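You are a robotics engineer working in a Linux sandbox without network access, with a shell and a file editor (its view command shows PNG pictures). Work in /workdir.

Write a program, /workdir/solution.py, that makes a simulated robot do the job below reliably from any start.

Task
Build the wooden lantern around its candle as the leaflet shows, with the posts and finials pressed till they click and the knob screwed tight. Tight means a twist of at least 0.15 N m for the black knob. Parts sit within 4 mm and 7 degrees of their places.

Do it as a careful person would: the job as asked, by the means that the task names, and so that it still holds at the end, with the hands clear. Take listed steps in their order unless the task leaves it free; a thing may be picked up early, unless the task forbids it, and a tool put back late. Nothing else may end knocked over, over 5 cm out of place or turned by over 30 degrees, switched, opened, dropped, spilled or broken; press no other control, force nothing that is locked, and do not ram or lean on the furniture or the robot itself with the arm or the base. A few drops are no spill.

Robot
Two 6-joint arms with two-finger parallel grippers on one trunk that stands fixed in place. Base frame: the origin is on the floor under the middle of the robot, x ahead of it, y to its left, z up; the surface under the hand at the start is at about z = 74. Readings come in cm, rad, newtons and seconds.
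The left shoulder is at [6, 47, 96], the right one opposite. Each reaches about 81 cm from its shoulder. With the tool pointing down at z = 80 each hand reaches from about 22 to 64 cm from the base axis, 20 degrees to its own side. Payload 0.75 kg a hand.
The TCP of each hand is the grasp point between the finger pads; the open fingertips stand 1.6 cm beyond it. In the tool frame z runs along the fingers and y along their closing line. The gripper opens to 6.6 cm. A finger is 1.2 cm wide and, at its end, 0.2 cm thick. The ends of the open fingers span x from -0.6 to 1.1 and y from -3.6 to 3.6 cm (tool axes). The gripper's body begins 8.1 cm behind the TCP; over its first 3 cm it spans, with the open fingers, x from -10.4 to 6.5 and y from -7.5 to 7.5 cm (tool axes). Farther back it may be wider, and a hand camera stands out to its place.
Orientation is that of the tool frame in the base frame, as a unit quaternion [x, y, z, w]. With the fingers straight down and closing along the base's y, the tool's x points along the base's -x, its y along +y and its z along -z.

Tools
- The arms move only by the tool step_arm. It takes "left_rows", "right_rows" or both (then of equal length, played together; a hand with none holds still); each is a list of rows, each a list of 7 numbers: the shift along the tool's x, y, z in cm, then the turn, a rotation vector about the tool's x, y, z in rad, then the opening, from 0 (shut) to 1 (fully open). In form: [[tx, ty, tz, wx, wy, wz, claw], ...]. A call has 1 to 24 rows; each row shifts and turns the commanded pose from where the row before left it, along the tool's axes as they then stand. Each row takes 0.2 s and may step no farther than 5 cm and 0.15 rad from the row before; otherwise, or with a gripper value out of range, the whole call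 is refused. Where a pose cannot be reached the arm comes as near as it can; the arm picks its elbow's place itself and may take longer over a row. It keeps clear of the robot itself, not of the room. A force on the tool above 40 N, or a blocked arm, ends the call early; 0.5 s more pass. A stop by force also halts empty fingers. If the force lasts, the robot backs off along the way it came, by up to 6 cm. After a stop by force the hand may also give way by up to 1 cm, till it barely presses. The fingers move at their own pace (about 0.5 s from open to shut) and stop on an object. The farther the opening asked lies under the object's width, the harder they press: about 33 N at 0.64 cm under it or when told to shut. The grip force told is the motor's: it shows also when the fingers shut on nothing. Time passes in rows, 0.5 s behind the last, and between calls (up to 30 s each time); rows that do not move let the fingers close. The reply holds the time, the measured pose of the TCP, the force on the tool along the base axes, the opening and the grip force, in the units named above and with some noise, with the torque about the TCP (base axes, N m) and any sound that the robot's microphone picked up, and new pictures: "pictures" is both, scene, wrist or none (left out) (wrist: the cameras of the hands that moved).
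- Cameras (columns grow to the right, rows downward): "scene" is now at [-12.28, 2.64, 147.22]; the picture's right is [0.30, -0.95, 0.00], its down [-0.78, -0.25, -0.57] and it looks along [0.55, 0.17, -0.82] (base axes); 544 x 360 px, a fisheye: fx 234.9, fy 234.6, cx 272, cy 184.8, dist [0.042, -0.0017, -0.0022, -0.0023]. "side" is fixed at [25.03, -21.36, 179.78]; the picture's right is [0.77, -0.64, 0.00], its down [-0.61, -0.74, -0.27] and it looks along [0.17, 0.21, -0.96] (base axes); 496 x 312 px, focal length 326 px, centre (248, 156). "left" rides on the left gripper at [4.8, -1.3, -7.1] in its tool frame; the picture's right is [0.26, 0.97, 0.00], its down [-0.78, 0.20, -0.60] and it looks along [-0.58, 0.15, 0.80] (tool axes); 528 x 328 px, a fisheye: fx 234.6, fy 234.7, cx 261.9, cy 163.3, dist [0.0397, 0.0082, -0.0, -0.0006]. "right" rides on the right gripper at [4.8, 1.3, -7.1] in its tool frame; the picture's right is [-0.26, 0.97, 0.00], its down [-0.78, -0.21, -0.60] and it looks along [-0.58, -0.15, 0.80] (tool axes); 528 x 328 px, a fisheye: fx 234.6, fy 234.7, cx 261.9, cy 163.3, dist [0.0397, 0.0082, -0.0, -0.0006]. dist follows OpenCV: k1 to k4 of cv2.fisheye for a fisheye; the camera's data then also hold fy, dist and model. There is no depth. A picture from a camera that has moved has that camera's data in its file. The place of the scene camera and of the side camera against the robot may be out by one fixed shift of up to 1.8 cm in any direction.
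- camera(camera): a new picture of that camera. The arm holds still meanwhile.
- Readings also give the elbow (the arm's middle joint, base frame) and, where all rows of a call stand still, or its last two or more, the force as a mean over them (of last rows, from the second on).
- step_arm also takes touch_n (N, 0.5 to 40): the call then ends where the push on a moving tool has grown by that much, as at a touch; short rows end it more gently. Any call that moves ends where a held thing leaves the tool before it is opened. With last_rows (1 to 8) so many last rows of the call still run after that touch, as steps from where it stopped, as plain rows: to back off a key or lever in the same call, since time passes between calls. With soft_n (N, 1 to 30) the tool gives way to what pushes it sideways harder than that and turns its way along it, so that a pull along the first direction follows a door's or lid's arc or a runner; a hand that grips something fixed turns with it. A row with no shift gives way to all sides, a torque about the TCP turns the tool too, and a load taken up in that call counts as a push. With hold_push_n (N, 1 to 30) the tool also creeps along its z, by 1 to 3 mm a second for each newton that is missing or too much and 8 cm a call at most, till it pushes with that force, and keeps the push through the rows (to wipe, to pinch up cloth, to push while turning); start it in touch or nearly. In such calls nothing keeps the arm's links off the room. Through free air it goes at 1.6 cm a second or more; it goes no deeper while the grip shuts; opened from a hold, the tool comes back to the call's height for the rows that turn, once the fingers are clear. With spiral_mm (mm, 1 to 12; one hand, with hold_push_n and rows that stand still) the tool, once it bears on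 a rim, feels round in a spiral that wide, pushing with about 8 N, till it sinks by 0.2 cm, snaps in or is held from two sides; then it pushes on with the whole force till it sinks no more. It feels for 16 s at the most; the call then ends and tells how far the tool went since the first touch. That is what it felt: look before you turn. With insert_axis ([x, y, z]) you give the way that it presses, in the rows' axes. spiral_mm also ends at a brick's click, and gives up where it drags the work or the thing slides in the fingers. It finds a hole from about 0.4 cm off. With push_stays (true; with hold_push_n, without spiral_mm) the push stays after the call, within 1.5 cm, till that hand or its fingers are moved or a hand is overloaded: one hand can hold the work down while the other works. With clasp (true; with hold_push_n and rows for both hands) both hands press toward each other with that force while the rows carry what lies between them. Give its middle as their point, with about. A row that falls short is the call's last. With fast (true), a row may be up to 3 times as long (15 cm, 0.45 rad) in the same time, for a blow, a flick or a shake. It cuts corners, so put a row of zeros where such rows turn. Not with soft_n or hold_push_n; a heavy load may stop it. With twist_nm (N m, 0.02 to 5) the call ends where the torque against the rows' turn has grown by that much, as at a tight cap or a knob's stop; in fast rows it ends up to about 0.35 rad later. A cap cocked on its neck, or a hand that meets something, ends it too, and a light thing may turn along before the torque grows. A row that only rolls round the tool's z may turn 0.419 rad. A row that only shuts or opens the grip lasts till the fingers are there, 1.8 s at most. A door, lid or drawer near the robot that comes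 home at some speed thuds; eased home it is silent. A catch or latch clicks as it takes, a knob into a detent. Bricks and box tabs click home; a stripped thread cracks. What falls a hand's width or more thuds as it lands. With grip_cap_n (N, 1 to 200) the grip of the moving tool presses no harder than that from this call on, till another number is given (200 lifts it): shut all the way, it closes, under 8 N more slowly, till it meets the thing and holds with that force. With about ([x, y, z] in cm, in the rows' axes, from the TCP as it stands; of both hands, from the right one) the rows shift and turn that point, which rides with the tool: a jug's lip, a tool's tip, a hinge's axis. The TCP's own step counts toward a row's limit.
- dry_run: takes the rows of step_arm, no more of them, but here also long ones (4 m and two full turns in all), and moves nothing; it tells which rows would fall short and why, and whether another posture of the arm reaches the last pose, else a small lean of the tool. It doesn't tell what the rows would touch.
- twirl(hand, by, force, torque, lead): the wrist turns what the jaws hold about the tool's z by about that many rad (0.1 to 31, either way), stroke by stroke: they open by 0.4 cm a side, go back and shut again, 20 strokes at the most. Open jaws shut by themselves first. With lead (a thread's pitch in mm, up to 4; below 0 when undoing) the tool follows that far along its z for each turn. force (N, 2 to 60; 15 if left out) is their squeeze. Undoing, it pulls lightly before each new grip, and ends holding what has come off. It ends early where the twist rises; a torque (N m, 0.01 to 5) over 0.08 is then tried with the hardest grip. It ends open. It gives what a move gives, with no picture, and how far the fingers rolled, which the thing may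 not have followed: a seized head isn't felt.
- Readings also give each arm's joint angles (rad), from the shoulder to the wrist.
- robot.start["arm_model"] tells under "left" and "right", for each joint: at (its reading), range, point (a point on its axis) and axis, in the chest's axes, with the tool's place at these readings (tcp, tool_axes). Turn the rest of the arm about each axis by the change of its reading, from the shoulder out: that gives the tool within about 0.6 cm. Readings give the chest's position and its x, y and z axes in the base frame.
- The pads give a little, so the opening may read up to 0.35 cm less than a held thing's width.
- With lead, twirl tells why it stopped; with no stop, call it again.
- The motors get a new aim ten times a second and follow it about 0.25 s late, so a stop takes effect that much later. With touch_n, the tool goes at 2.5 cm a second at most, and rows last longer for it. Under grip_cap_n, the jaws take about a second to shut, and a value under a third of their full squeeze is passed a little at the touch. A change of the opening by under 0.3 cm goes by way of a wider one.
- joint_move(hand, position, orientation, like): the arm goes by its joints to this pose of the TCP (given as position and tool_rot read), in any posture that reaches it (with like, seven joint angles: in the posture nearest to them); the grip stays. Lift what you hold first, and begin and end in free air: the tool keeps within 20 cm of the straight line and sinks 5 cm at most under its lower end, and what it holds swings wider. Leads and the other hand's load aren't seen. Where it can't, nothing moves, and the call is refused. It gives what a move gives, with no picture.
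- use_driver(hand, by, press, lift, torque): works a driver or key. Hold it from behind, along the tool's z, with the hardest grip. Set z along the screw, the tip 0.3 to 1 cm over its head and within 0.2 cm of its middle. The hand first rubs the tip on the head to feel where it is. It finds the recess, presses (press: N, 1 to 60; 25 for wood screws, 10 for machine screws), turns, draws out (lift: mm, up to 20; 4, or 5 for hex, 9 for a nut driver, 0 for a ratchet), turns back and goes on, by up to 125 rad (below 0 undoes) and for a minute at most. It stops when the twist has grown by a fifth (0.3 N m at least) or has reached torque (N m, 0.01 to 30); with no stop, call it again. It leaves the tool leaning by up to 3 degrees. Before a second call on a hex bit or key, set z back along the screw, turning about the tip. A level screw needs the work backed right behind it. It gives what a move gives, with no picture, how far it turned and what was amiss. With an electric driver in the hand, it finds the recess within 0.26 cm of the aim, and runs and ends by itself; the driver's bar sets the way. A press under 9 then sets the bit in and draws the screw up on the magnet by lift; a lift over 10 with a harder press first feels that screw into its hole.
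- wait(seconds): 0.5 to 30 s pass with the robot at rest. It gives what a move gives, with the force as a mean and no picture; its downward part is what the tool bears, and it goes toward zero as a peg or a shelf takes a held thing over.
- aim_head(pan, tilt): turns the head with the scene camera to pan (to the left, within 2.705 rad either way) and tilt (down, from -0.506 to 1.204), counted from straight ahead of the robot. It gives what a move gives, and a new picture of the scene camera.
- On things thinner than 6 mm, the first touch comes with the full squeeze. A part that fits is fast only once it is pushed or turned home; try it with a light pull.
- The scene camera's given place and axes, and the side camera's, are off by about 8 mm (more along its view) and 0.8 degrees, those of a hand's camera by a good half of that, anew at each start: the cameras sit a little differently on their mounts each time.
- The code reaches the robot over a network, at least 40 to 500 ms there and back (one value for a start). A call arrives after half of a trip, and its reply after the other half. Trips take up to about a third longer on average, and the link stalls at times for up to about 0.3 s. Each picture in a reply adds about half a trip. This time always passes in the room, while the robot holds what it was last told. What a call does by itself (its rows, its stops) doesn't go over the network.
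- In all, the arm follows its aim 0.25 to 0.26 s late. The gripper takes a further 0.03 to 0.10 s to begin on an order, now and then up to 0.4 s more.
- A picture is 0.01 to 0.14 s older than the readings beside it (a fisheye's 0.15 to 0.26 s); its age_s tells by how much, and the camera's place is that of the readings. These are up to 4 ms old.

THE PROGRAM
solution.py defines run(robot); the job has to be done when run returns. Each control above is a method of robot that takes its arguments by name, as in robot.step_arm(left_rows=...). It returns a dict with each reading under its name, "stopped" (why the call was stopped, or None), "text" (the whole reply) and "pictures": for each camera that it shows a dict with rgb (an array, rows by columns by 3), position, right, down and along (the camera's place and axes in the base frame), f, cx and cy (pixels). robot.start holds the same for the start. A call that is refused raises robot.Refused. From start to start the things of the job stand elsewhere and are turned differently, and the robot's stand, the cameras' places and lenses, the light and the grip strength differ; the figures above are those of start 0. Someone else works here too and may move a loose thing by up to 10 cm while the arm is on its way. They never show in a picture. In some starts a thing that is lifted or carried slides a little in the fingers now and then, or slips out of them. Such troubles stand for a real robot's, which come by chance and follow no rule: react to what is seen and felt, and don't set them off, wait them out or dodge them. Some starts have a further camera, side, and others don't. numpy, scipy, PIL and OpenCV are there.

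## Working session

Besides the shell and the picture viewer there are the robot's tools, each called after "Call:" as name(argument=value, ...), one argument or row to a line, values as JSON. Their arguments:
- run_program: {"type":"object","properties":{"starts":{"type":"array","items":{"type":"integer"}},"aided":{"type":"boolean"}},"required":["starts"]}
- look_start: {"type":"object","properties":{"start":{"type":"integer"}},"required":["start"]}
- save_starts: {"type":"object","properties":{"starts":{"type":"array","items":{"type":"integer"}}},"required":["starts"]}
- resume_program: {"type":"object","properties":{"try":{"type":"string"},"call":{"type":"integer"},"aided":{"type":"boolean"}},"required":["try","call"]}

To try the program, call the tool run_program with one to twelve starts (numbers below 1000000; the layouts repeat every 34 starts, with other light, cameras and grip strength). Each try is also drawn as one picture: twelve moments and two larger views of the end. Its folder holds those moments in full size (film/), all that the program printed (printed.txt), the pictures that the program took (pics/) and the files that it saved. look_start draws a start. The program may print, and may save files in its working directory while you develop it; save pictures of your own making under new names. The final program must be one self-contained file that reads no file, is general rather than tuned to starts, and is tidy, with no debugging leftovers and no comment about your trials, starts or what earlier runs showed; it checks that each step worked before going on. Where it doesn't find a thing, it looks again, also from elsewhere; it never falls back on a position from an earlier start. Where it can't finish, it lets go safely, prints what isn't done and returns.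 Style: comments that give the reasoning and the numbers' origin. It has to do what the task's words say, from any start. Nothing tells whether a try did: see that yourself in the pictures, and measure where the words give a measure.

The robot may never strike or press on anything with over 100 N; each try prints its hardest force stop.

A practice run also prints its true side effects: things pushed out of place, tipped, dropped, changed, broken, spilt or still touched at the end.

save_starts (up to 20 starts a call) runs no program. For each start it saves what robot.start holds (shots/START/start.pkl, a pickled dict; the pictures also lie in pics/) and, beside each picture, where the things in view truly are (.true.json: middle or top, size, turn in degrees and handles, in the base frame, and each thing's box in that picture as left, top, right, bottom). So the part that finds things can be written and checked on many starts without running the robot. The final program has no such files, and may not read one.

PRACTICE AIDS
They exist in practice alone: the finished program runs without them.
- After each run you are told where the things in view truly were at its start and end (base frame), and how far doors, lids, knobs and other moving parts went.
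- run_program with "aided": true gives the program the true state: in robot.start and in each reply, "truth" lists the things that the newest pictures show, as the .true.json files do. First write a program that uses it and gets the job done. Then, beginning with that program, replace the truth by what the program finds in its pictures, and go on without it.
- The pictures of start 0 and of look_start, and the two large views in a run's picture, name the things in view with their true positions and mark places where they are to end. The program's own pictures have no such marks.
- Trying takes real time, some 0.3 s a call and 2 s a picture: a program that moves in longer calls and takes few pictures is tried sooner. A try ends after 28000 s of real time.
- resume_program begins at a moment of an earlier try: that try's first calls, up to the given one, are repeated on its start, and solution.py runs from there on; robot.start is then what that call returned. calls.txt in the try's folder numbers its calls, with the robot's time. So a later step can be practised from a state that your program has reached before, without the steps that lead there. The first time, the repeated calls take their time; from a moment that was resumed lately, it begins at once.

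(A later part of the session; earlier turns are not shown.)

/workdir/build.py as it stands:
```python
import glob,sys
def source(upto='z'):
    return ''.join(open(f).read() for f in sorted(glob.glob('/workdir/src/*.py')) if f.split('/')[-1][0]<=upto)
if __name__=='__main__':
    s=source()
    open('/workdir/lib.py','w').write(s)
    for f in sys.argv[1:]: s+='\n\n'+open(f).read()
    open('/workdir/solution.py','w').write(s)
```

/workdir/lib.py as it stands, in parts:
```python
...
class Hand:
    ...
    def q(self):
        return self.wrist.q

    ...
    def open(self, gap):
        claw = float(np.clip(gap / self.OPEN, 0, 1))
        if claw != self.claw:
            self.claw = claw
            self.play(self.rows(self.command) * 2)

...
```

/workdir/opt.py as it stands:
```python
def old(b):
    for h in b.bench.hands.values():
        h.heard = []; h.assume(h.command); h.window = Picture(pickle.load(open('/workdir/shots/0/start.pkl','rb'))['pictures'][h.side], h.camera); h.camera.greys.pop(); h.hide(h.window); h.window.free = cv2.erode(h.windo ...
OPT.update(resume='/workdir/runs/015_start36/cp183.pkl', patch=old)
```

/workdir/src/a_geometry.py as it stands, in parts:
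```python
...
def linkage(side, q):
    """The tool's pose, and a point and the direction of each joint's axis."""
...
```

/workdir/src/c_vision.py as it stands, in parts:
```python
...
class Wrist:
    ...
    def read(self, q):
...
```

```bash
cd /workdir && cat src/h_*.py; cat fake.py harness.py
```

```text
# ---------------------------------------------------------------- planning grips

# For each kind: the height at which it is gripped, how far the fingertips reach beyond that, its
# width there, and how many turns about its axis leave it the same (24 stands for round).
# The base is lifted by its centre peg and the roof by its square one.
GRIPS = {'base': (2.45, 0.35, 0.66, 1), 'dish': (0.9, 0.65, 5.8, 24), 'candle': (5.5, 1.2, 4.4, 24),
         'post': (7.9, 1.2, 2.0, 4), 'panel': (12.1, 0.7, 0.5, 2), 'roof': (3.6, 1.1, 1.15, 4),
         'bead': (0.9, 0.6, 2.3, 24), 'knob': (1.45, 1.0, 2.9, 24), 'finial': (0.8, 0.55, 1.66, 24),
         **{name: (0.7, 0.5, wide, 4) for name, wide in BLOCK_WIDTHS.items()}}


def back_off(kind):
    """How far the fingers come and go along themselves, to be well clear of a part."""
    return max(SHAPES[kind].height - GRIPS[kind][0] + GRIPS[kind][1] + 1, 4.0)


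def hold_on(kind, tilt):
    """The fingers' pose in the part's frame. Tilting must not bring their lower corner any lower."""
    height, beyond = GRIPS[kind][:2]
    R = tool_axes(0, tilt)
    lower = beyond * np.cos(tilt) + 0.48 * abs(np.sin(tilt))   # a fingertip is 0.96 wide
    return pose((height + max(lower - beyond, 0)) * UP - R @ (TIP - beyond * UP), R)


def opening(kind):
    """The gap with which the fingers go round a part and let go of it."""
    return min(GRIPS[kind][2] + 1.4, Hand.OPEN)


def footprint(kind):
    """The radius that a part needs on the table, however it is turned."""
    half = SHAPES[kind].half
    return half[0] if GRIPS[kind][3] > 4 else norm(half[:2])


def turns(count):
    return [pose(R=about_z(2 * np.pi * k / count)) for k in range(count)]


class Plan:
    """One hand takes a part with the fingers at hold, in the part's frame, and puts it at the goal."""

    def __init__(self, cost, hand, part, hold, goal, lean):
        self.cost, self.hand, self.part, self.hold, self.goal, self.lean = cost, hand, part, hold, goal, lean

    def grasp(self):
        return self.part.pose() @ self.lean @ self.hold


class Planner:
    """Chooses hands, grips and places for the things of a bench."""

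    def __init__(self, bench):
        self.bench = bench

    def easiest(self, hand, poses, rise, away, room, balls, limit):
        """The cost and number of the best of these poses of the fingers, from which they also rise and back off."""
        raised, back = poses.copy(), poses @ pose(-away * UP)
        raised[:, 2, 3] += rise
        costs = strain(hand.posture(poses)) + (strain(hand.posture(raised)) + strain(hand.posture(back))) / 2
        best = limit, None
        for k in np.argsort(costs):
            if costs[k] >= best[0]:
                break
            gap = min(room.gap(T, balls, upward=4) for T in np.linspace(poses[k], back[k], int(away / 3) + 1))
            cost = costs[k] + 3 * ramp(-gap, -1.5, -0.15) ** 2
            if gap > 0.15 and cost < best[0]:
                best = cost, k
        return best

    def plan(self, part, goals, entry, start=None, later=None):
        """The easiest way to bring a part to one of the goals, or None. It enters them from entry higher up."""
        kind, start = part.kind, part.pose() if start is None else start
        room, balls = Room(self.bench.placed([part])), bulk(opening(kind))
        at_start, at_goal = (room, room) if later is None else (Room(later), Room([(SHAPES['base'], pose())]))
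        itself = Room([(part.shape, pose(100 * UP))])
        # A panel can lean in its rack's slot, which brings the farthest one within reach.
        leans = [0, -0.1, 0.1, -0.17, 0.17] if kind == 'panel' and part.parent else [0]
        starts = [(pose(R=turn([lean, 0, 0])), spin, 15 * abs(lean)) for lean in leans for spin in turns(GRIPS[kind][3])]
        best = Plan(np.inf, *[None] * 5)
        twirled = kind == 'knob' and entry > 0   # that turns it about the tool's own axis
        tilts = [0.0] if twirled else sorted(np.arange(-1.05, 1.1, 0.15), key=abs)
        for tilt, round_peg in itertools.product(tilts, turns(24 if kind == 'base' else 1)):
            # Tilted back, the camera is right over the part and sees nothing of a tall one's lower end.
            hold, cost = round_peg @ hold_on(kind, tilt), 1.5 * tilt ** 2 + max(-tilt, 0) * GRIPS[kind][0] / 8
            for hand in self.bench.hands.values() if itself.gap(shifted(hold, 100 * UP), balls, upward=4) > 0.2 else ():
                put, goal = self.easiest(hand, np.array(goals) @ hold, entry + 1.5, back_off(kind), at_goal, balls, best.cost - cost)
                for penalty in sorted({penalty for *_, penalty in starts}) if goal is not None else ():
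                    options = [option for option in starts if option[2] == penalty]
                    poses = np.array([start @ lean @ spin @ hold for lean, spin, _ in options])
                    take, k = self.easiest(hand, poses, 2.5, back_off(kind), at_start, balls, best.cost - cost - put - penalty)
                    if k is not None:
                        lean, spin, _ = options[k]
                        best = Plan(cost + put + penalty + take, hand, part, spin @ hold, goals[goal] @ inverse(spin), lean)
        return best if best.hand else None

    @staticmethod
    def slide(start, site):
        """The base's poses as it slides to the site; it turns only once it is clear of where it stood."""
        step = step_to(site, start)
        return [nudged(start, step * np.repeat([share, ramp(share, 0.3, 1)], 3)) for share in np.linspace(0, 1, 14)]

    def site(self, base):
        """Where to build: the base starts too far out for an upright tool, which the knob needs."""
        finder, left = self.bench.finder, SHOULDER['left']
        small = [thing for thing in self.bench.world.of(*LOOSE) if thing.kind != 'roof']
        room = Room(self.bench.placed([base] + small))
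        edge = np.pad(skin(base.shape, 2.0), ((0, 0), (0, 1)))
        edge = edge[abs(edge[:, 2] - 0.25) < 0.01] + [0, 0, 0.2, 0]
        options, start = [], base.pose()
        least = min(0.8, room.gap(start, edge, upward=100) - 0.1)
        for place in np.mgrid[24:56:1.0, -20:20:1.0, TABLE:TABLE + 1].reshape(3, -1).T:
            far = {side: norm((place - SHOULDER[side])[:2]) for side in HANDS}
            # An upright tool reaches 49 cm easily, and the knob's height up to 53. The left hand
            # has the rack on its side and so the finest work; the right may tilt.
            cost = 2 * max(far['left'] - 49, 0) ** 2 + max(far['right'] - 55, 0) ** 2 + 60 * max(min(far.values()) - 52, 0) ** 2
            way = np.linspace(start[:2, 3], place[:2], 5)
            cost += 12 * sum(norm(way - thing.pose()[:2, 3]).min() < 11 for thing in small)
            # With a corner towards the left arm, its wrist turns equally little for all four panels.
            options += [(cost + 60 * off ** 2, upright(place, np.arctan2(*(place - left)[1::-1]) + np.pi / 4 + off))
                        for off in np.arange(-0.75, 0.8, 0.15)]
        best = np.inf, None
        for cost, T in sorted(options, key=lambda option: option[0]):
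            if cost >= best[0]:
                break
            if finder.on_table(carry(T, [(x, y, 0) for x, y in CORNERS]), 2.5).all():   # no press may tip it over the edge
                T, gap = min((T @ spin for spin in turns(4)), key=lambda T: apart(T, start)), room.gap(T, edge, upward=100)
                cost += 10 * max(3 - gap, 0) ** 2
                if gap > 1.0 and cost < best[0] and all(room.gap(on, edge, upward=100) > least for on in self.slide(start, T)):
                    best = cost, T
        if best[1] is None:
            raise Trouble('there is no room to build')
        return best[1]

    def spots(self, part, extra):
        """Free places for a part on the table or in a tray, the roomiest and nearest first."""
        finder, room = self.bench.finder, Room(self.bench.placed([part]) + list(extra))
        reach = footprint(part.kind)
        disc = np.array([(r * np.cos(a), r * np.sin(a), 0.6, 0)
                         for r in np.arange(reach, 0, -1.5) for a in np.linspace(0, 2 * np.pi, int(4 * r) + 7)])
        options = []
        for place in np.mgrid[22:60:1.5, -50:46:2.0, TABLE:TABLE + 1].reshape(3, -1).T:
            place[2] = finder.floor_at(place)
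            gap = room.gap(pose(place), disc, upward=100) if finder.on_table(place, reach + 2) else 0
            if gap > 1.0:
                near = min(norm((place - shoulder)[:2]) for shoulder in SHOULDER.values())
                options.append((norm(place - part.pose()[:3, 3]) / 15 + max(4.5 - gap, 0) + max(near - 48, 0) / 4, place))
        places = []
        for _, place in sorted(options, key=lambda option: option[0]):
            if all(norm(place - other) > 5 for other in places):
                places.append(place)
        return places
# kinematic dry run of the job logic on recorded layouts (no vision, no physics)
import build,sys,time,pickle,os,glob,traceback,types
src=build.source()+'\n'+open('harness.py').read().replace("exec(open('/workdir/opt.py').read())","")
exec(compile(src,'lib_fake','exec')); open('lib_fake','w').write(src)
class Fake:
    class Refused(Exception): pass
    def __init__(s):
        s.start=pickle.load(open('/workdir/shots/0/start.pkl','rb')); s.t=0
        s.q={h:np.array(s.start[h+'_joint angles'])[READINGS]*SIGNS[h] for h in HANDS}; s.g={h:6.6 for h in HANDS}; s.rows=0
    def reply(s):
        r=dict(stopped=None,text='heard: snap',time=s.t,pictures={})
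        for h in HANDS:
            r[h+'_joint angles']=np.insert(s.q[h]*SIGNS[h],2,0); r[h+'_finger_gap']=s.g[h]; r[h+'_ft_force']=[0,0,0]; r[h+'_torque']=[0,0,0]
        return r
    def joint_move(s,**k): return s.reply()
    def wait(s,**k): return s.reply()
    def twirl(s,**k): s.g[k['hand']]=4; return {**s.reply(),'text':'twist'}
    def step_arm(s,**k):
        for h in HANDS:
            for row in k.get(h+'_rows',[]):
                assert norm(row[:3])<=5 and norm(row[3:6])<=.15,row
                T=linkage(h,s.q[h])[0]@pose(row[:3],turn(row[3:6])); s.q[h]=joints_for(h,T); s.g[h]=row[6]*6.6 or GRIPS[OPT['focus'].kind][2]; s.t+=.2
        s.t+=.7; return s.reply()
Hand.SAG=Hand.SAG*0; Hand.PLAY=Hand.PLAY*0; Hand.STIFFNESS=Hand.STIFFNESS*1e5
class AnySight(dict):
    def __missing__(s,k): return types.SimpleNamespace(share=1.,worth=np.ones(30),count=30)
def nolook(b,h,*a,**k): NPIC[0]+=1; return types.SimpleNamespace(sights=AnySight(),T=h.camera.pose())
Bench.look=nolook
def layout(n):
    return pickle.load(open(f'/workdir/layouts/{n}.pkl','rb'))
def fake(n,verbose=False):
    os.chdir('/tmp'); LOGF[:]=[open(f'/tmp/fake{n}.txt','w')]; PX[:]=[Proxy(Fake())]; B[:]=[]; B.append(Builder(PX[0])); b=B[0]; things,front=layout(n); made=[]; NPIC[0]=0
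    for kind,T,par in things: made.append(b.world.add(kind,T,np.zeros(6),None if par is None else made[par]))
    b.bench.finder.front=front; b.todo.pop(0); t0=time.process_time()
    for h in b.bench.hands.values(): b.bench.park(h)
    try: b.build(); res='ok'
    except Exception as e: res='FAILED %s %r'%(b.todo[:1],e); log(traceback.format_exc()); verbose and traceback.print_exc()
    txt=open(f'/tmp/fake{n}.txt').read().split('\n'); P=[l.split() for l in txt if ' plan ' in l]
    print(n,res,'site',None if b.site is None else b.site[:2,3],'t %.0f cpu %.0f pics %d'%(PX[0].t,time.process_time()-t0,NPIC[0]),'moves',len(P),'hard:',' '.join('%s:%s:%s'%(p[3][:3],p[p.index('cost')-1][0],p[p.index('cost')+1]) for p in P if float(p[p.index('cost')+1])>2.5),flush=True)
def checkpoint(*a): pass
Pk=lambda f:types.SimpleNamespace(dump=lambda b:None)
if __name__=='__main__':
    for n in sys.argv[1:]: fake(int(n),len(sys.argv)==2)
# ================= development harness (not part of the final program)
import pickle, time, traceback, os, sys
np.set_printoptions(precision=2, suppress=True, linewidth=200, legacy='1.25')
OPT = {}
exec(open('/workdir/opt.py').read())
class Proxy:
    def __init__(s, robot, n=0):
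        s.r, s.start, s.n, s.f, s.t = robot, robot.start, n, open('log.pkl', 'wb'), 0
        s.Refused = robot.Refused; s.keep('start', {}, robot.start)
    def keep(s, name, k, r):
        r = dict(r); r['pictures'] = {c: {a: b for a, b in p.items() if a != 'rgb'} for c, p in r.get('pictures', {}).items()}
        ex = {h: (H.command.copy(), H.way.copy(), H.learnt.copy(), H.held and H.held.kind) for h, H in B[0].bench.hands.items()} if B else None
        pickle.dump((name, k, r, ex), s.f); s.f.flush()
    def __getattr__(s, name):
        def call(**k):
            r = getattr(s.r, name)(**k); s.n += 1; s.keep(name, k, r); s.t = r.get('time', s.t)
            ex = [l for l in r['text'].split('\n') if l and not l.startswith(('time', 'left_', 'right_', 'chest', 'head pan')) and 'joints allow' not in l]
            if ex and name != 'camera': log('   !', name, ex)
            return r
        return call
B, PX, LOGF, NPIC = [], [], [], [0]
def log(*a):
    print(f'[{PX[0].n} {PX[0].t:.0f}s]', *a, file=LOGF[0], flush=True)
class Pk(pickle.Pickler):
    def persistent_id(s, o):
        if isinstance(o, Proxy): return ('robot', 0)
        if isinstance(o, type) and globals().get(o.__name__) is o and o.__module__ == Builder.__module__: return ('class', o.__name__)
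        if isinstance(o, Shape):
            for k, v in SHAPES.items():
                if v is o: return ('shape', k)
class Un(pickle.Unpickler):
    def persistent_load(s, p): return PX[0] if p[0] == 'robot' else globals()[p[1]] if p[0] == 'class' else SHAPES[p[1]]
def hook(cls, name, before=None, after=None):
    if not hasattr(cls, name): return
    old = getattr(cls, name)
    def new(*a, **k):
        if before: before(*a, **k)
        r = old(*a, **k)
        if after: after(r, *a, **k)
        return r
    setattr(cls, name, new)
def checkpoint(b, name, *a):
    log('=====', name, 'cpu %.0f' % time.process_time())
    with open(f'cp{PX[0].n}.pkl', 'wb') as f: Pk(f).dump(b)
def ints(v): return ','.join('%d' % round(x) for x in v)
def miss(part):
    m = step_to(part.pose(), OPT['seat'].over(part, 0))
    return 'miss %s/%s' % (ints(m[:3] * 100), ints(m[3:] * 1000)) if norm(m[:2]) < 3 else ''
def looked(p, bench, hand, *a, **k):
    S = p.sights; NPIC[0] += 1; dots = []
    for s in S.values():
        if s.count and hasattr(s, 'spots'):
            g = s.hit & (abs(((s.found - s.spots) * s.across).sum(1)) < 1.1) if hasattr(s, 'found') and len(s.found) == len(s.spots) else np.zeros(s.count, bool)
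            dots.append(np.c_[s.spots, g].astype(np.float32))
    pickle.dump((PX[0].n, hand.side, np.vstack(dots) if dots else np.zeros((0, 3)), np.packbits(p.free)), DOTS); DOTS.flush()
    held = [h.held for h in bench.hands.values() if h.held]; f = OPT.get('focus')
    t = lambda x: '%s %.2f/%d' % (x.kind[:4], S[x].share, S[x].worth.sum())
    s = ''
    if held and OPT.get('seat'):
        s = miss(held[0])
        s += ' in %s' % ints((bench.world.x[held[0].unknowns] * [100, 100, 100, 1000, 1000, 1000])[[0, 2, 4]])
    elif f in S and OPT.get('plan') and hand is OPT['plan'].hand and f.parent is OPT['par']:
        s = 'off %s' % (inverse(OPT['plan'].grasp()) @ hand.pose())[:3, 3]
    log('look', hand.side[0], '%.2f' % agreement(S.values()), t(f) if f in S else '', s, *['LOW ' + t(x) for x in S if x is not f and x.kind not in ('tray','sticks','rack') and S[x].worth.sum() > 15 and S[x].share < .25 and hasattr(S[x], 'found')])
def transferring(b, plan, seat):
    OPT.update(focus=plan.part, seat=seat, plan=plan, par=plan.part.parent); T = plan.goal @ plan.hold
    log('plan', plan.part.kind, plan.hand.side, 'cost %.1f' % plan.cost, 'tilt %.2f' % np.arcsin(-plan.hold[2, 0]), 'lean %.2f' % plan.lean[1, 2], plan.part.pose()[:3, 3], '->', plan.goal[:3, 3], 'q', plan.hand.posture(plan.grasp())[3:], plan.hand.posture(T)[3:])
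hook(Builder, "step", lambda b, *a: "fit" in b.__dict__ or checkpoint(b, *a)); hook(Bench, 'look', None, looked); hook(Builder, 'watch', transferring)
hook(Hand, 'sink', None, lambda r, h, d, *a, **k: log('sink %.2f up %.2f' % (d, r), miss(h.held) if h.held else ''))
hook(Hand, 'hover', None, lambda r, h, T, n: log('hover', n, miss(h.held)))
hook(World, 'trace', None, lambda r, w, p, t, s: log('trace', t.kind, '%.2f' % r[0], ints((np.array(r[1]) - w.x[t.unknowns]) * [100, 100, 100, 1000, 1000, 1000])))
hook(Hand, 'press', None, lambda r, h, f, *a, **k: log('press', f, 'z %.2f' % h.pose()[2, 3], 'gap', h.gap))
hook(Hand, 'open', None, lambda r, h, g: g == 0 and log('shut', h.gap))
hook(Finder, 'find', None, lambda r, f, kinds, *a, **k: log('found', len(r), 'of', len(kinds), [(t.kind[:3], *t.pose()[:2, 3].round(1)) for t in r]))
def run(robot):
    global DOTS
    LOGF.append(open('log.txt', 'w')); DOTS = open('dots.pkl', 'wb'); cp = OPT.get('resume')
    PX.append(Proxy(robot, int(cp.split('cp')[-1][:-4]) if cp else 0))
    B.append(Un(open(cp, 'rb')).load() if cp else Builder(PX[0])); b = B[0]
    if 'steps' in OPT: b.todo = b.todo[:OPT['steps']]
    if 'patch' in OPT: OPT['patch'](b)
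    try: b.build()
    except BaseException as e:
        log(traceback.format_exc()); print('FAILED', b.todo[:1], repr(e))
    b.__dict__.pop("fit", 0); checkpoint(b, "end"); print('calls', PX[0].n, 'pics', NPIC[0], 'cpu %.0f' % time.process_time(), 'left', len(b.todo))
```

```bash
cd /workdir && cat src/i_*.py
```

```text
# ---------------------------------------------------------------- building

ROOF_HEIGHT = BASE_TOP - TENON + POST_TOP


class Spot:
    """Stands in for a thing that is yet to be put there."""

    def __init__(self, T):
        self.T = T

    def pose(self):
        return self.T


class Seat:
    """Where a part belongs: a pose on an owner (None: on the table), and the heights at which it can catch on the way in."""

    def __init__(self, kind, owner, T, gates, clicks=False):
        self.kind, self.owner, self.T, self.gates, self.clicks = kind, owner, T, gates, clicks

    def pose(self):
        return self.T if self.owner is None else self.owner.pose() @ self.T

    def goals(self):
        return [self.pose() @ spin for spin in turns(GRIPS[self.kind][3])]

    def over(self, part, height):
        """The pose at this height over the seat that is nearest to the part's."""
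        yaw = yaw_of(inverse(self.pose()) @ part.pose())
        count = GRIPS[self.kind][3]
        return self.pose() @ upright(height * UP, yaw - (count <= 4) * wrap(yaw, 2 * np.pi / count))

    def height(self, part):
        return carry(inverse(self.pose()), part.pose()[:3, 3])[2]

    def aside(self, part):
        """How far the part's lower end is off sideways; a wide one's ends also count its turn."""
        miss = step_to(part.pose(), self.over(part, self.height(part)))
        return np.hypot(norm(miss[:2]), miss[5] * {'panel': 4.3, 'roof': 7.0}.get(self.kind, 0.8))


def seats_for(kind, base, roof):
    """The leaflet's places for one kind of part."""
    if kind == 'post':
        return [Seat(kind, base, pose((x, y, BASE_TOP - TENON)), [TENON], clicks=True) for x, y in CORNERS]
    if kind == 'panel':
        return [Seat(kind, base, pose(R=about_z(yaw)) @ pose((0, 5.0, BASE_TOP)), [POST_TOP - TENON]) for yaw in QUARTERS]
    if kind == 'finial':
        return [Seat(kind, roof, pose((x, y, ROOF_TOP)), [0.7], clicks=True) for x, y in ROOF_PINS]
    owner, height, tops = {
        'dish': (base, BASE_TOP, [BASE_TOP + 0.7]), 'candle': (base, BASE_TOP + 0.75, [BASE_TOP + 1.5]),
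        'roof': (base, ROOF_HEIGHT, [BASE_TOP - TENON + 15.0]),
        'bead': (roof, ROOF_TOP + 3 * BLOCK_HEIGHT, [SCREW_TOP]), 'knob': (roof, ROOF_TOP + 3 * BLOCK_HEIGHT + 1.8, [SCREW_TOP]),
        **{name: (roof, ROOF_TOP + k * BLOCK_HEIGHT, [SCREW_TOP, 4.8]) for k, name in enumerate(BLOCK_WIDTHS)}}[kind]
    return [Seat(kind, owner, pose(height * UP), [top - height for top in tops])]


class Builder:
    ORDER = ['dish', 'candle'] + ['post'] * 4 + ['panel'] * 4 + ['roof', *BLOCK_WIDTHS, 'bead', 'knob'] + ['finial'] * 4

    def __init__(self, robot):
        self.bench = Bench(robot)
        self.world, self.planner = self.bench.world, Planner(self.bench)
        self.todo = ['survey', 'base'] + self.ORDER
        self.fitted, self.site = [], None

    def loose(self, kind):
        return [thing for thing in self.world.of(kind) if thing not in self.fitted]

    def watch(self, plan, seat):
        """Brings the other hand to where it sees the seat and is out of the way."""
        hand, bench, shape = plan.hand, self.bench, plan.part.shape
        watcher, put, top = bench.other(hand), plan.goal @ plan.hold, seat.gates[0]
        poses = [shifted(put, height * UP) for height in (0, top + 1, top + 5)]
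        poses += [T @ pose(-back * UP) for T in (put, plan.grasp()) for back in (0, 9)]
        solids = [hand.solids(hand.posture(T)) for T in poses]
        keep_off = sum(solids, hand.solids() + [(shape, shifted(plan.goal, height * UP)) for height in (0, top + 3)])
        if seat.owner is not None:
            # The part's lower end and what it enters, seen across the view of the hand's own camera.
            points = np.vstack([carry(plan.goal, box_corners(top * UP, np.array([*shape.half[:2] + 0.7, high]))) for high in (0.3, 2.5)])
            screens = solids[1] + [(part.shape, part.pose()) for part in self.fitted]
            bench.travel(watcher, bench.viewpoint(watcher, points, 0.55, keep_off, screens, along=put[:3, 1]))
        elif Router(watcher, Room(keep_off), watcher.balls()).gap(watcher.q) < 4:
            bench.park(watcher)

    def sees(self, hand, part):
        sight = self.bench.look(hand).sights[part]
        return sight.share > 0.4 or sight.worth.sum() < 8

    def take(self, plan):
        hand, part, bench, away = plan.hand, plan.part, self.bench, back_off(plan.part.kind)
        hand.open(hand.OPEN)
        backs = [back for back in (11, 9, 7, 5.5) if np.isfinite(strain(hand.posture(plan.grasp() @ pose(-back * UP))))]
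        bench.travel(hand, hand.joints(plan.grasp() @ pose(-max(backs + [away]) * UP)))
        part.loosen(bench.finder.doubt(part.kind, 0.1 if part.parent else 0.2))
        if not self.sees(hand, part):
            raise Missing(part)
        if not plan.lean[1, 2]:
            hand.open(opening(part.kind))
        hand.move(plan.grasp() @ pose(-(away - 1) * UP), step=1.6, tries=1)
        if not self.sees(hand, part):
            hand.move(hand.pose() @ pose(-4 * UP), tries=1)
            raise Missing(part)
        for _ in range(3):
            hand.move(plan.grasp(), step=0.8, tries=1)
            bench.look(hand)
            if (abs(step_to(inverse(plan.grasp()) @ hand.pose(), pose())[:3]) < [0.15, 0.15, 0.12]).all():
                break
        before = inverse(hand.pose()) @ part.pose() @ plan.lean
        hand.open(0)
        if not -0.4 < hand.gap - GRIPS[part.kind][2] < 0.3:
            raise Trouble(f'the fingers closed to {hand.gap} cm on the {part.kind}')
        # The pads centre the part between them and turn it flat against them.
        grip = carry(before, GRIPS[part.kind][0] * UP)
        square = turn(cross(before[:3, :3] @ plan.hold[:3, 1], np.array([0.0, 1, 0])))
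        part.put(pose(grip * [1, 0, 1], square) @ pose(-grip) @ before, np.zeros(6), hand.fingers)
        part.loosen([0.06, 0.03, 0.06, 0.006, 0.015, 0.01], about=grip)
        hand.held = part

    def check(self, hand, touched=False):
        """Looks at the part and its seat from both hands. A touch may have moved either."""
        if touched:
            hand.held.loosen([0.04, 0.02, 0.06, 0.008, 0.02, 0.008], about=TIP / 2)
            self.world.of('base')[0].loosen(spread(0.15, 0.002, 0.0002, 0.015))
        self.bench.look(hand)
        self.bench.look(self.bench.other(hand))

    def enter(self, hand, seat, gate):
        """Brings the part's lower end through the gate, the height at which it can catch.

        The fits leave about as much room as the arm's scatter, and a part that is dragged over a
        rim only swings in the fingers. So it is aimed in free air and tried with a light touch,
        till it goes in.
        """
        part, touched = hand.held, False
        for tries in range(20):
            hand.hover(seat.over(part, gate + (0.2 if tries else 0.3)) @ inverse(part.local()), tries)
            if seat.aside(part) > 0.15 and tries % 3 < 2 and not touched:
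                continue
            self.check(hand, touched)
            touched = seat.aside(part) < 0.08 + 0.01 * tries
            if touched:
                depth = min(0.35, gate)
                held_up = hand.sink(seat.height(part) - gate + depth - (hand.pose() - hand.pose(hand.meant))[2, 3], 0.15)
                if held_up > 0.3 * depth:
                    self.check(hand, touched)
                if seat.height(part) < gate - 0.5 * depth:
                    return
        raise Trouble(f'the {part.kind} does not go in')

    def lower(self, hand, seat, height):
        """Goes down to this height over the seat in short steps; tells whether nothing held the part up."""
        for step in itertools.chain((0.7, 1.0), itertools.repeat(1.5)):
            left = seat.height(hand.held) - height - (hand.pose() - hand.pose(hand.meant))[2, 3]
            if hand.sink(np.clip(left, 0.01, step), 0.3) > 0.65:
                return False
            if left < step:
                return True

    def insert(self, hand, seat):
        part, gates = hand.held, list(seat.gates)
        for _ in range(8):
            self.enter(hand, seat, gates.pop(0))
            clear = self.lower(hand, seat, gates[0] + 0.3 if gates else -0.2)
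            self.check(hand, touched=True)
            if not gates and seat.height(part) < (0.5 if seat.clicks else 0.2):
                return
            if not clear or not gates:
                gates.insert(0, seat.height(part))
        raise Trouble(f'the {part.kind} sticks')

    def fit(self, plan, seat):
        hand, part, bench = plan.hand, plan.part, self.bench
        hand.heard.clear()
        bench.travel(hand, hand.joints(shifted(plan.goal, (seat.gates[0] + 1.5) * UP) @ inverse(part.local())))
        part.loosen([0.1, 0.02, 0.1, 0.004, 0.03, 0.006], about=TIP / 2)
        if seat.owner is None:
            bench.look(hand)
            hand.move(seat.over(part, 0.6) @ inverse(part.local()), step=0.6)
            self.lower(hand, seat, -0.2)
        else:
            self.check(hand)
            self.insert(hand, seat)
        if seat.clicks and 'snap' not in hand.heard:
            for force in (8, 14, 20):
                hand.press(force)
                if 'snap' in hand.heard:
                    break
            hand.press(0)
        self.let_go(hand, seat)

    def let_go(self, hand, seat):
        part, bench = hand.held, self.bench
        hand.open(opening(part.kind))
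        hand.held = None
        if seat.owner is None:
            T = part.pose()
            part.put(upright([*T[:2, 3], seat.pose()[2, 3]], yaw_of(T)), bench.finder.doubt(part.kind, 0.2))
        else:
            part.put(inverse(seat.owner.pose()) @ seat.over(part, 0), spread(0.04, 0.1, 0.006, 0.02), seat.owner)
            self.fitted.append(part)
            self.world.of('base')[0].loosen(spread(0.15, 0.002, 0.0002, 0.015))
        hand.move(hand.pose() @ pose(-back_off(part.kind) * UP), step=1.0, tries=1)
        hand.open(hand.OPEN)
        bench.look(hand)
        if seat.owner is not None:
            bench.look(bench.other(hand))

    def transfer(self, plan, seat):
        self.watch(plan, seat)
        self.take(plan)
        plan.hand.follow(plan.hand.line(shifted(plan.hand.pose(), 2.5 * UP), 0.5), free=False)
        self.bench.look(plan.hand)
        self.fit(plan, seat)

    def set_aside(self, part, onward, extra=()):
        """Moves a part to a free spot from which onward finds a plan for it."""
        options = []
        for k, place in enumerate(self.planner.spots(part, extra)):
            plan = self.planner.plan(part, [pose(place) @ spin for spin in turns(24)], 0)
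            later = plan and onward(plan.goal)
            if later:
                options.append((plan.cost + later.cost + 0.1 * k, plan))
            if options and min(cost for cost, _ in options) < 1.5 + 0.5 * k:
                plan = min(options, key=lambda option: option[0])[1]
                return self.transfer(plan, Seat(part.kind, None, plan.goal, [0.0]))
        raise Trouble(f'there is no place to set the {part.kind} aside')

    def make_room(self, part):
        """Sets a part aside if it would lie under the lantern, or be hard to bring to its seat once that stands."""
        early, base = part.kind in ('dish', 'candle'), SHAPES['base']
        gone = self.world.of('base') if early else self.world.of('base', 'post', 'panel', 'roof', 'candle', 'dish')
        standing = self.bench.placed([part, *gone]) + [(base if early else SHAPES['lantern'], self.site)]
        seats = seats_for(part.kind, Spot(self.site), Spot(shifted(self.site, ROOF_HEIGHT * UP)))
        seat = max(seats, key=lambda seat: norm(seat.pose()[:3, 3] - SHOULDER['left']))

        def onward(start):
            return self.planner.plan(part, seat.goals(), seat.gates[0], start, standing)

        swept = [(base, T) for T in self.planner.slide(self.world.of('base')[0].pose(), self.site)]
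        gap = min(abs(carry(inverse(T), part.pose()[:3, 3])[:2]).max() for _, T in swept) - base.half[0] - footprint(part.kind)
        near = norm((part.pose() - self.site)[:2, 3]) < 22 or part.kind == 'knob'
        if gap < 1 or near and getattr(onward(part.pose()), 'cost', np.inf) > 4:
            self.set_aside(part, onward, swept)

    def move_base(self):
        """Slides the base to the site. Its peg is too short to carry it safely, so it is only just lifted."""
        base = self.world.of('base')[0]
        self.site = self.planner.site(base) if self.site is None else self.site
        for part in sorted(self.world.of(*LOOSE), key=lambda part: -part.shape.height):
            if part.kind != 'roof':
                self.make_room(part)
        seat = Seat('base', None, self.site, [0.0])
        plan = self.planner.plan(base, [self.site], 0)
        hand = plan.hand
        self.watch(plan, seat)
        self.take(plan)
        path = [hand.q]
        for T in self.planner.slide(base.pose(), self.site):
            path += hand.line(shifted(T, 0.3 * UP) @ inverse(base.local()), 1.0, path[-1], slow=False)
        hand.follow(path[1:], free=False)
        self.lower(hand, seat, -0.1)
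        self.let_go(hand, seat)

    def add(self, kind):
        base, roof = self.world.of('base')[0], self.world.of('roof')[0]
        seats = [seat for seat in seats_for(kind, base, roof)
                 if all(norm(seat.pose()[:3, 3] - part.pose()[:3, 3]) > 2 for part in self.fitted if part.kind == kind)]
        # The rack is emptied from the front and the seats are filled from the back: nothing then blocks reach or view.
        seat = max(seats, key=lambda seat: norm(seat.pose()[:3, 3] - SHOULDER['left']))
        part = min(self.loose(kind), key=lambda part: norm(part.pose()[:3, 3] - SHOULDER['left']))

        def to_seat(start=None):
            return self.planner.plan(part, seat.goals(), seat.gates[0], start)

        plan = to_seat()
        if part.parent is None and (plan is None or plan.cost > 6):   # it has to change hands or grips
            self.set_aside(part, to_seat)
            plan = to_seat()
        if plan is None:
            raise Trouble(f'no hand can bring the {kind} to its place')
        self.transfer(plan, seat)

    def step(self, name):
        if name == 'survey':
            self.bench.survey()
        elif name == 'base':
            self.move_base()
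        else:
            self.add(name)

    def build(self):
        while self.todo:
            try:
                self.step(self.todo[0])
                self.todo.pop(0)
            except Missing as trouble:
                part = trouble.thing
                self.world.things.remove(part)
                for hand in self.bench.hands.values():
                    hand.open(hand.OPEN)
                if part.parent or not self.bench.search(part.kind, part.pose()[:3, 3]):
                    raise


def run(robot):
    Builder(robot).build()
```

```bash
cd /workdir && export OMP_NUM_THREADS=1 OPENBLAS_NUM_THREADS=1 && python - <<'E'
s=open('fake.py').read()
s=s.replace("r[h+'_torque']=[0,0,0]\n","r[h+'_torque']=[0,0,0]\n            T=linkage(h,s.q[h])[0]; r[h+'_position']=T[:3,3]; r[h+'_tool_rot']=Rotation.from_matrix(T[:3,:3]).as_quat()\n")
open('fake.py','w').write(s)
E
time python fake.py 2 5; python build.py harness.py; cat x.sh; cat sub.py
```

```text
2 ok site [36.  5.] t 1163 cpu 165 pics 292 moves 27 hard: dis:r:4.4 fin:l:6.3 fin:l:3.5 fin:r:6.0
5 ok site [32.  4.] t 1018 cpu 96 pics 268 moves 23 hard: bas:l:2.8 fin:r:4.3
cd /workdir; date +%T; d=$(ls -d runs/* | tail -1); echo $d; grep "${1:- X \|Error\|Trouble\| plan }" $d/log.txt | sed 's/  */ /g; s/\[ /\[/g; s/^\[\([0-9]*\) [0-9]*s\]/\1/; s/\b0\././g'
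def sub(f,a,b,n=1):
    f=f if '/' in f or f.endswith('.py') else __import__('glob').glob('/workdir/src/'+f+'_*.py')[0]
    s=open(f).read(); assert s.count(a)>=1,(f,a); assert n==0 or s.count(a)==n,(f,a,s.count(a)); open(f,'w').write(s.replace(a,b))
real	4m36.339s
user	4m21.828s
sys	0m0.299s
```

Call:
resume_program(
  try="015_start36",
  call=183,
  aided=true,
)

```text
start 36: the program ran to its end; ended at 1155 s after 426 calls; force stops 0; side effects: none; picture: runs/018_start36/film.png
truly, at the start (base frame, cm): lantern base middle [53.9, -1.3, 75.3], turned 23.0 degrees; candle dish middle [36.0, -36.9, 75.2], turned -161.0 degrees; battery candle middle [39.4, -29.5, 78.9], turned -95.0 degrees; cross panel middle [45.7, 35.9, 80.9], turned -85.0 degrees; cross panel middle [50.8, 36.3, 80.9], turned -85.0 degrees; cross panel middle [56.0, 36.8, 80.9], turned -85.0 degrees; cross panel middle [61.2, 37.2, 80.9], turned -85.0 degrees; roof plate middle [54.2, -27.6, 79.6], turned 94.0 degrees; large roof block middle [38.9, -19.6, 75.1], turned 14.0 degrees; medium roof block middle [34.9, -47.8, 74.6], turned 176.0 degrees; small roof block middle [47.7, -51.6, 74.6], turned -83.0 degrees; white bead middle [32.5, 12.5, 74.9], turned 45.0 degrees; corner post middle [46.8, 22.9, 82.0], turned -85.0 degrees; corner post middle [52.0, 23.4, 82.0], turned -85.0 degrees; corner post middle [57.1, 23.8, 82.0], turned -85.0 degrees; corner post middle [62.3, 24.2, 82.0], turned -85.0 degrees
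truly, at the end (base frame, cm): lantern base middle [35.6, 4.5, 75.3], turned -12.0 degrees; candle dish middle [35.6, 4.6, 76.7], turned 22.0 degrees; battery candle middle [35.6, 4.6, 81.2], turned 154.0 degrees; cross panel middle [40.6, 3.4, 82.4], turned 78.0 degrees; cross panel middle [34.7, -0.4, 82.4], turned 168.0 degrees; cross panel middle [36.8, 9.4, 82.4], turned -12.0 degrees; cross panel middle [30.7, 5.5, 82.4], turned -102.0 degrees; roof plate middle [35.7, 4.6, 92.9], turned 78.0 degrees; large roof block middle [38.9, -19.6, 75.1], turned 14.0 degrees; medium roof block middle [34.9, -47.8, 74.6], turned 176.0 degrees; small roof block middle [47.7, -51.6, 74.6], turned -83.0 degrees; white bead middle [31.8, -10.2, 74.9], turned -78.0 degrees; corner post middle [39.5, -1.4, 82.3], turned -102.0 degrees; corner post middle [29.7, 0.7, 82.3], turned -103.0 degrees; corner post middle [31.8, 10.5, 82.3], turned -102.0 degrees; black knob middle [40.7, 27.6, 76.0], turned -162.0 degrees
calls 609 pics 194 cpu 103 left 0
```

```bash
cd /workdir && cat opt.py | cut -c1-200; sh x.sh '=====\| plan \|!\|Error\|Trouble' | cut -c1-170
```

```text
def old(b):
    for h in b.bench.hands.values():
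        h.heard = []; h.assume(h.command); h.window = Picture(pickle.load(open('/workdir/shots/0/start.pkl','rb'))['pictures'][h.side], h.camera); h.camera.greys.pop(); h.hide(h.window); h.window.free
OPT.update(resume='/workdir/runs/015_start36/cp183.pkl', patch=old)
20:20:12
runs/018_start36
185 ===== post cpu 1
185 plan post left cost .2 tilt .30 lean .00 [47.53 23.19 74.5 ] -> [40.01 -1.17 74.91] q [.24 .7 -.94] [.2 1.05 -.98]
208 ! step_arm ['heard: snap']
215 ===== post cpu 9
215 plan post left cost .0 tilt .00 lean .00 [52.74 23.63 74.49] -> [42.27 8.61 74.89] q [-.05 1.16 -.59] [-.05 1.18 2.47]
237 ! step_arm ['heard: snap']
244 ===== post cpu 14
244 plan post left cost .0 tilt .15 lean .00 [57.93 24.08 74.5 ] -> [30.35 1. 74.9 ] q [.03 1.09 -.6 ] [.09 1.03 -1.05]
289 ! step_arm ['heard: snap']
296 ===== post cpu 24
296 plan post left cost .5 tilt .30 lean .00 [63.06 24.51 74.49] -> [32.5 10.75 74.89] q [.11 1.02 -.62] [.29 .71 -1.13]
338 ! step_arm ['heard: snap']
345 ===== panel cpu 38
345 plan panel left cost .7 tilt .45 lean .00 [46.45 36.2 74.49] -> [41.22 3.74 75.95] q [.35 1.32 -2.32] [-.49 1.02 1.15]
386 ===== panel cpu 46
386 plan panel left cost .5 tilt .45 lean .00 [51.67 36.64 74.5 ] -> [35.32 -.12 75.95] q [.35 1.4 -2.23] [.39 .98 -1.21]
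494 ===== panel cpu 76
494 plan panel left cost .0 tilt .00 lean .00 [56.82 37.04 74.52] -> [37.37 9.64 75.98] q [-.05 1.25 -1.91] [-.05 1.22 2.41]
538 ===== panel cpu 88
538 plan panel left cost .7 tilt .30 lean .00 [62.04 37.47 74.5 ] -> [31.46 5.85 75.99] q [-.35 1.32 1.42] [-.33 .93 .94]
574 ===== roof cpu 96
574 plan roof right cost .5 tilt .45 lean .00 [54.85 -27.45 75.84] -> [36.37 4.74 89. ] q [.54 1.01 -1.66] [.21 .96 -.4 ]
609 ===== end cpu 103
```

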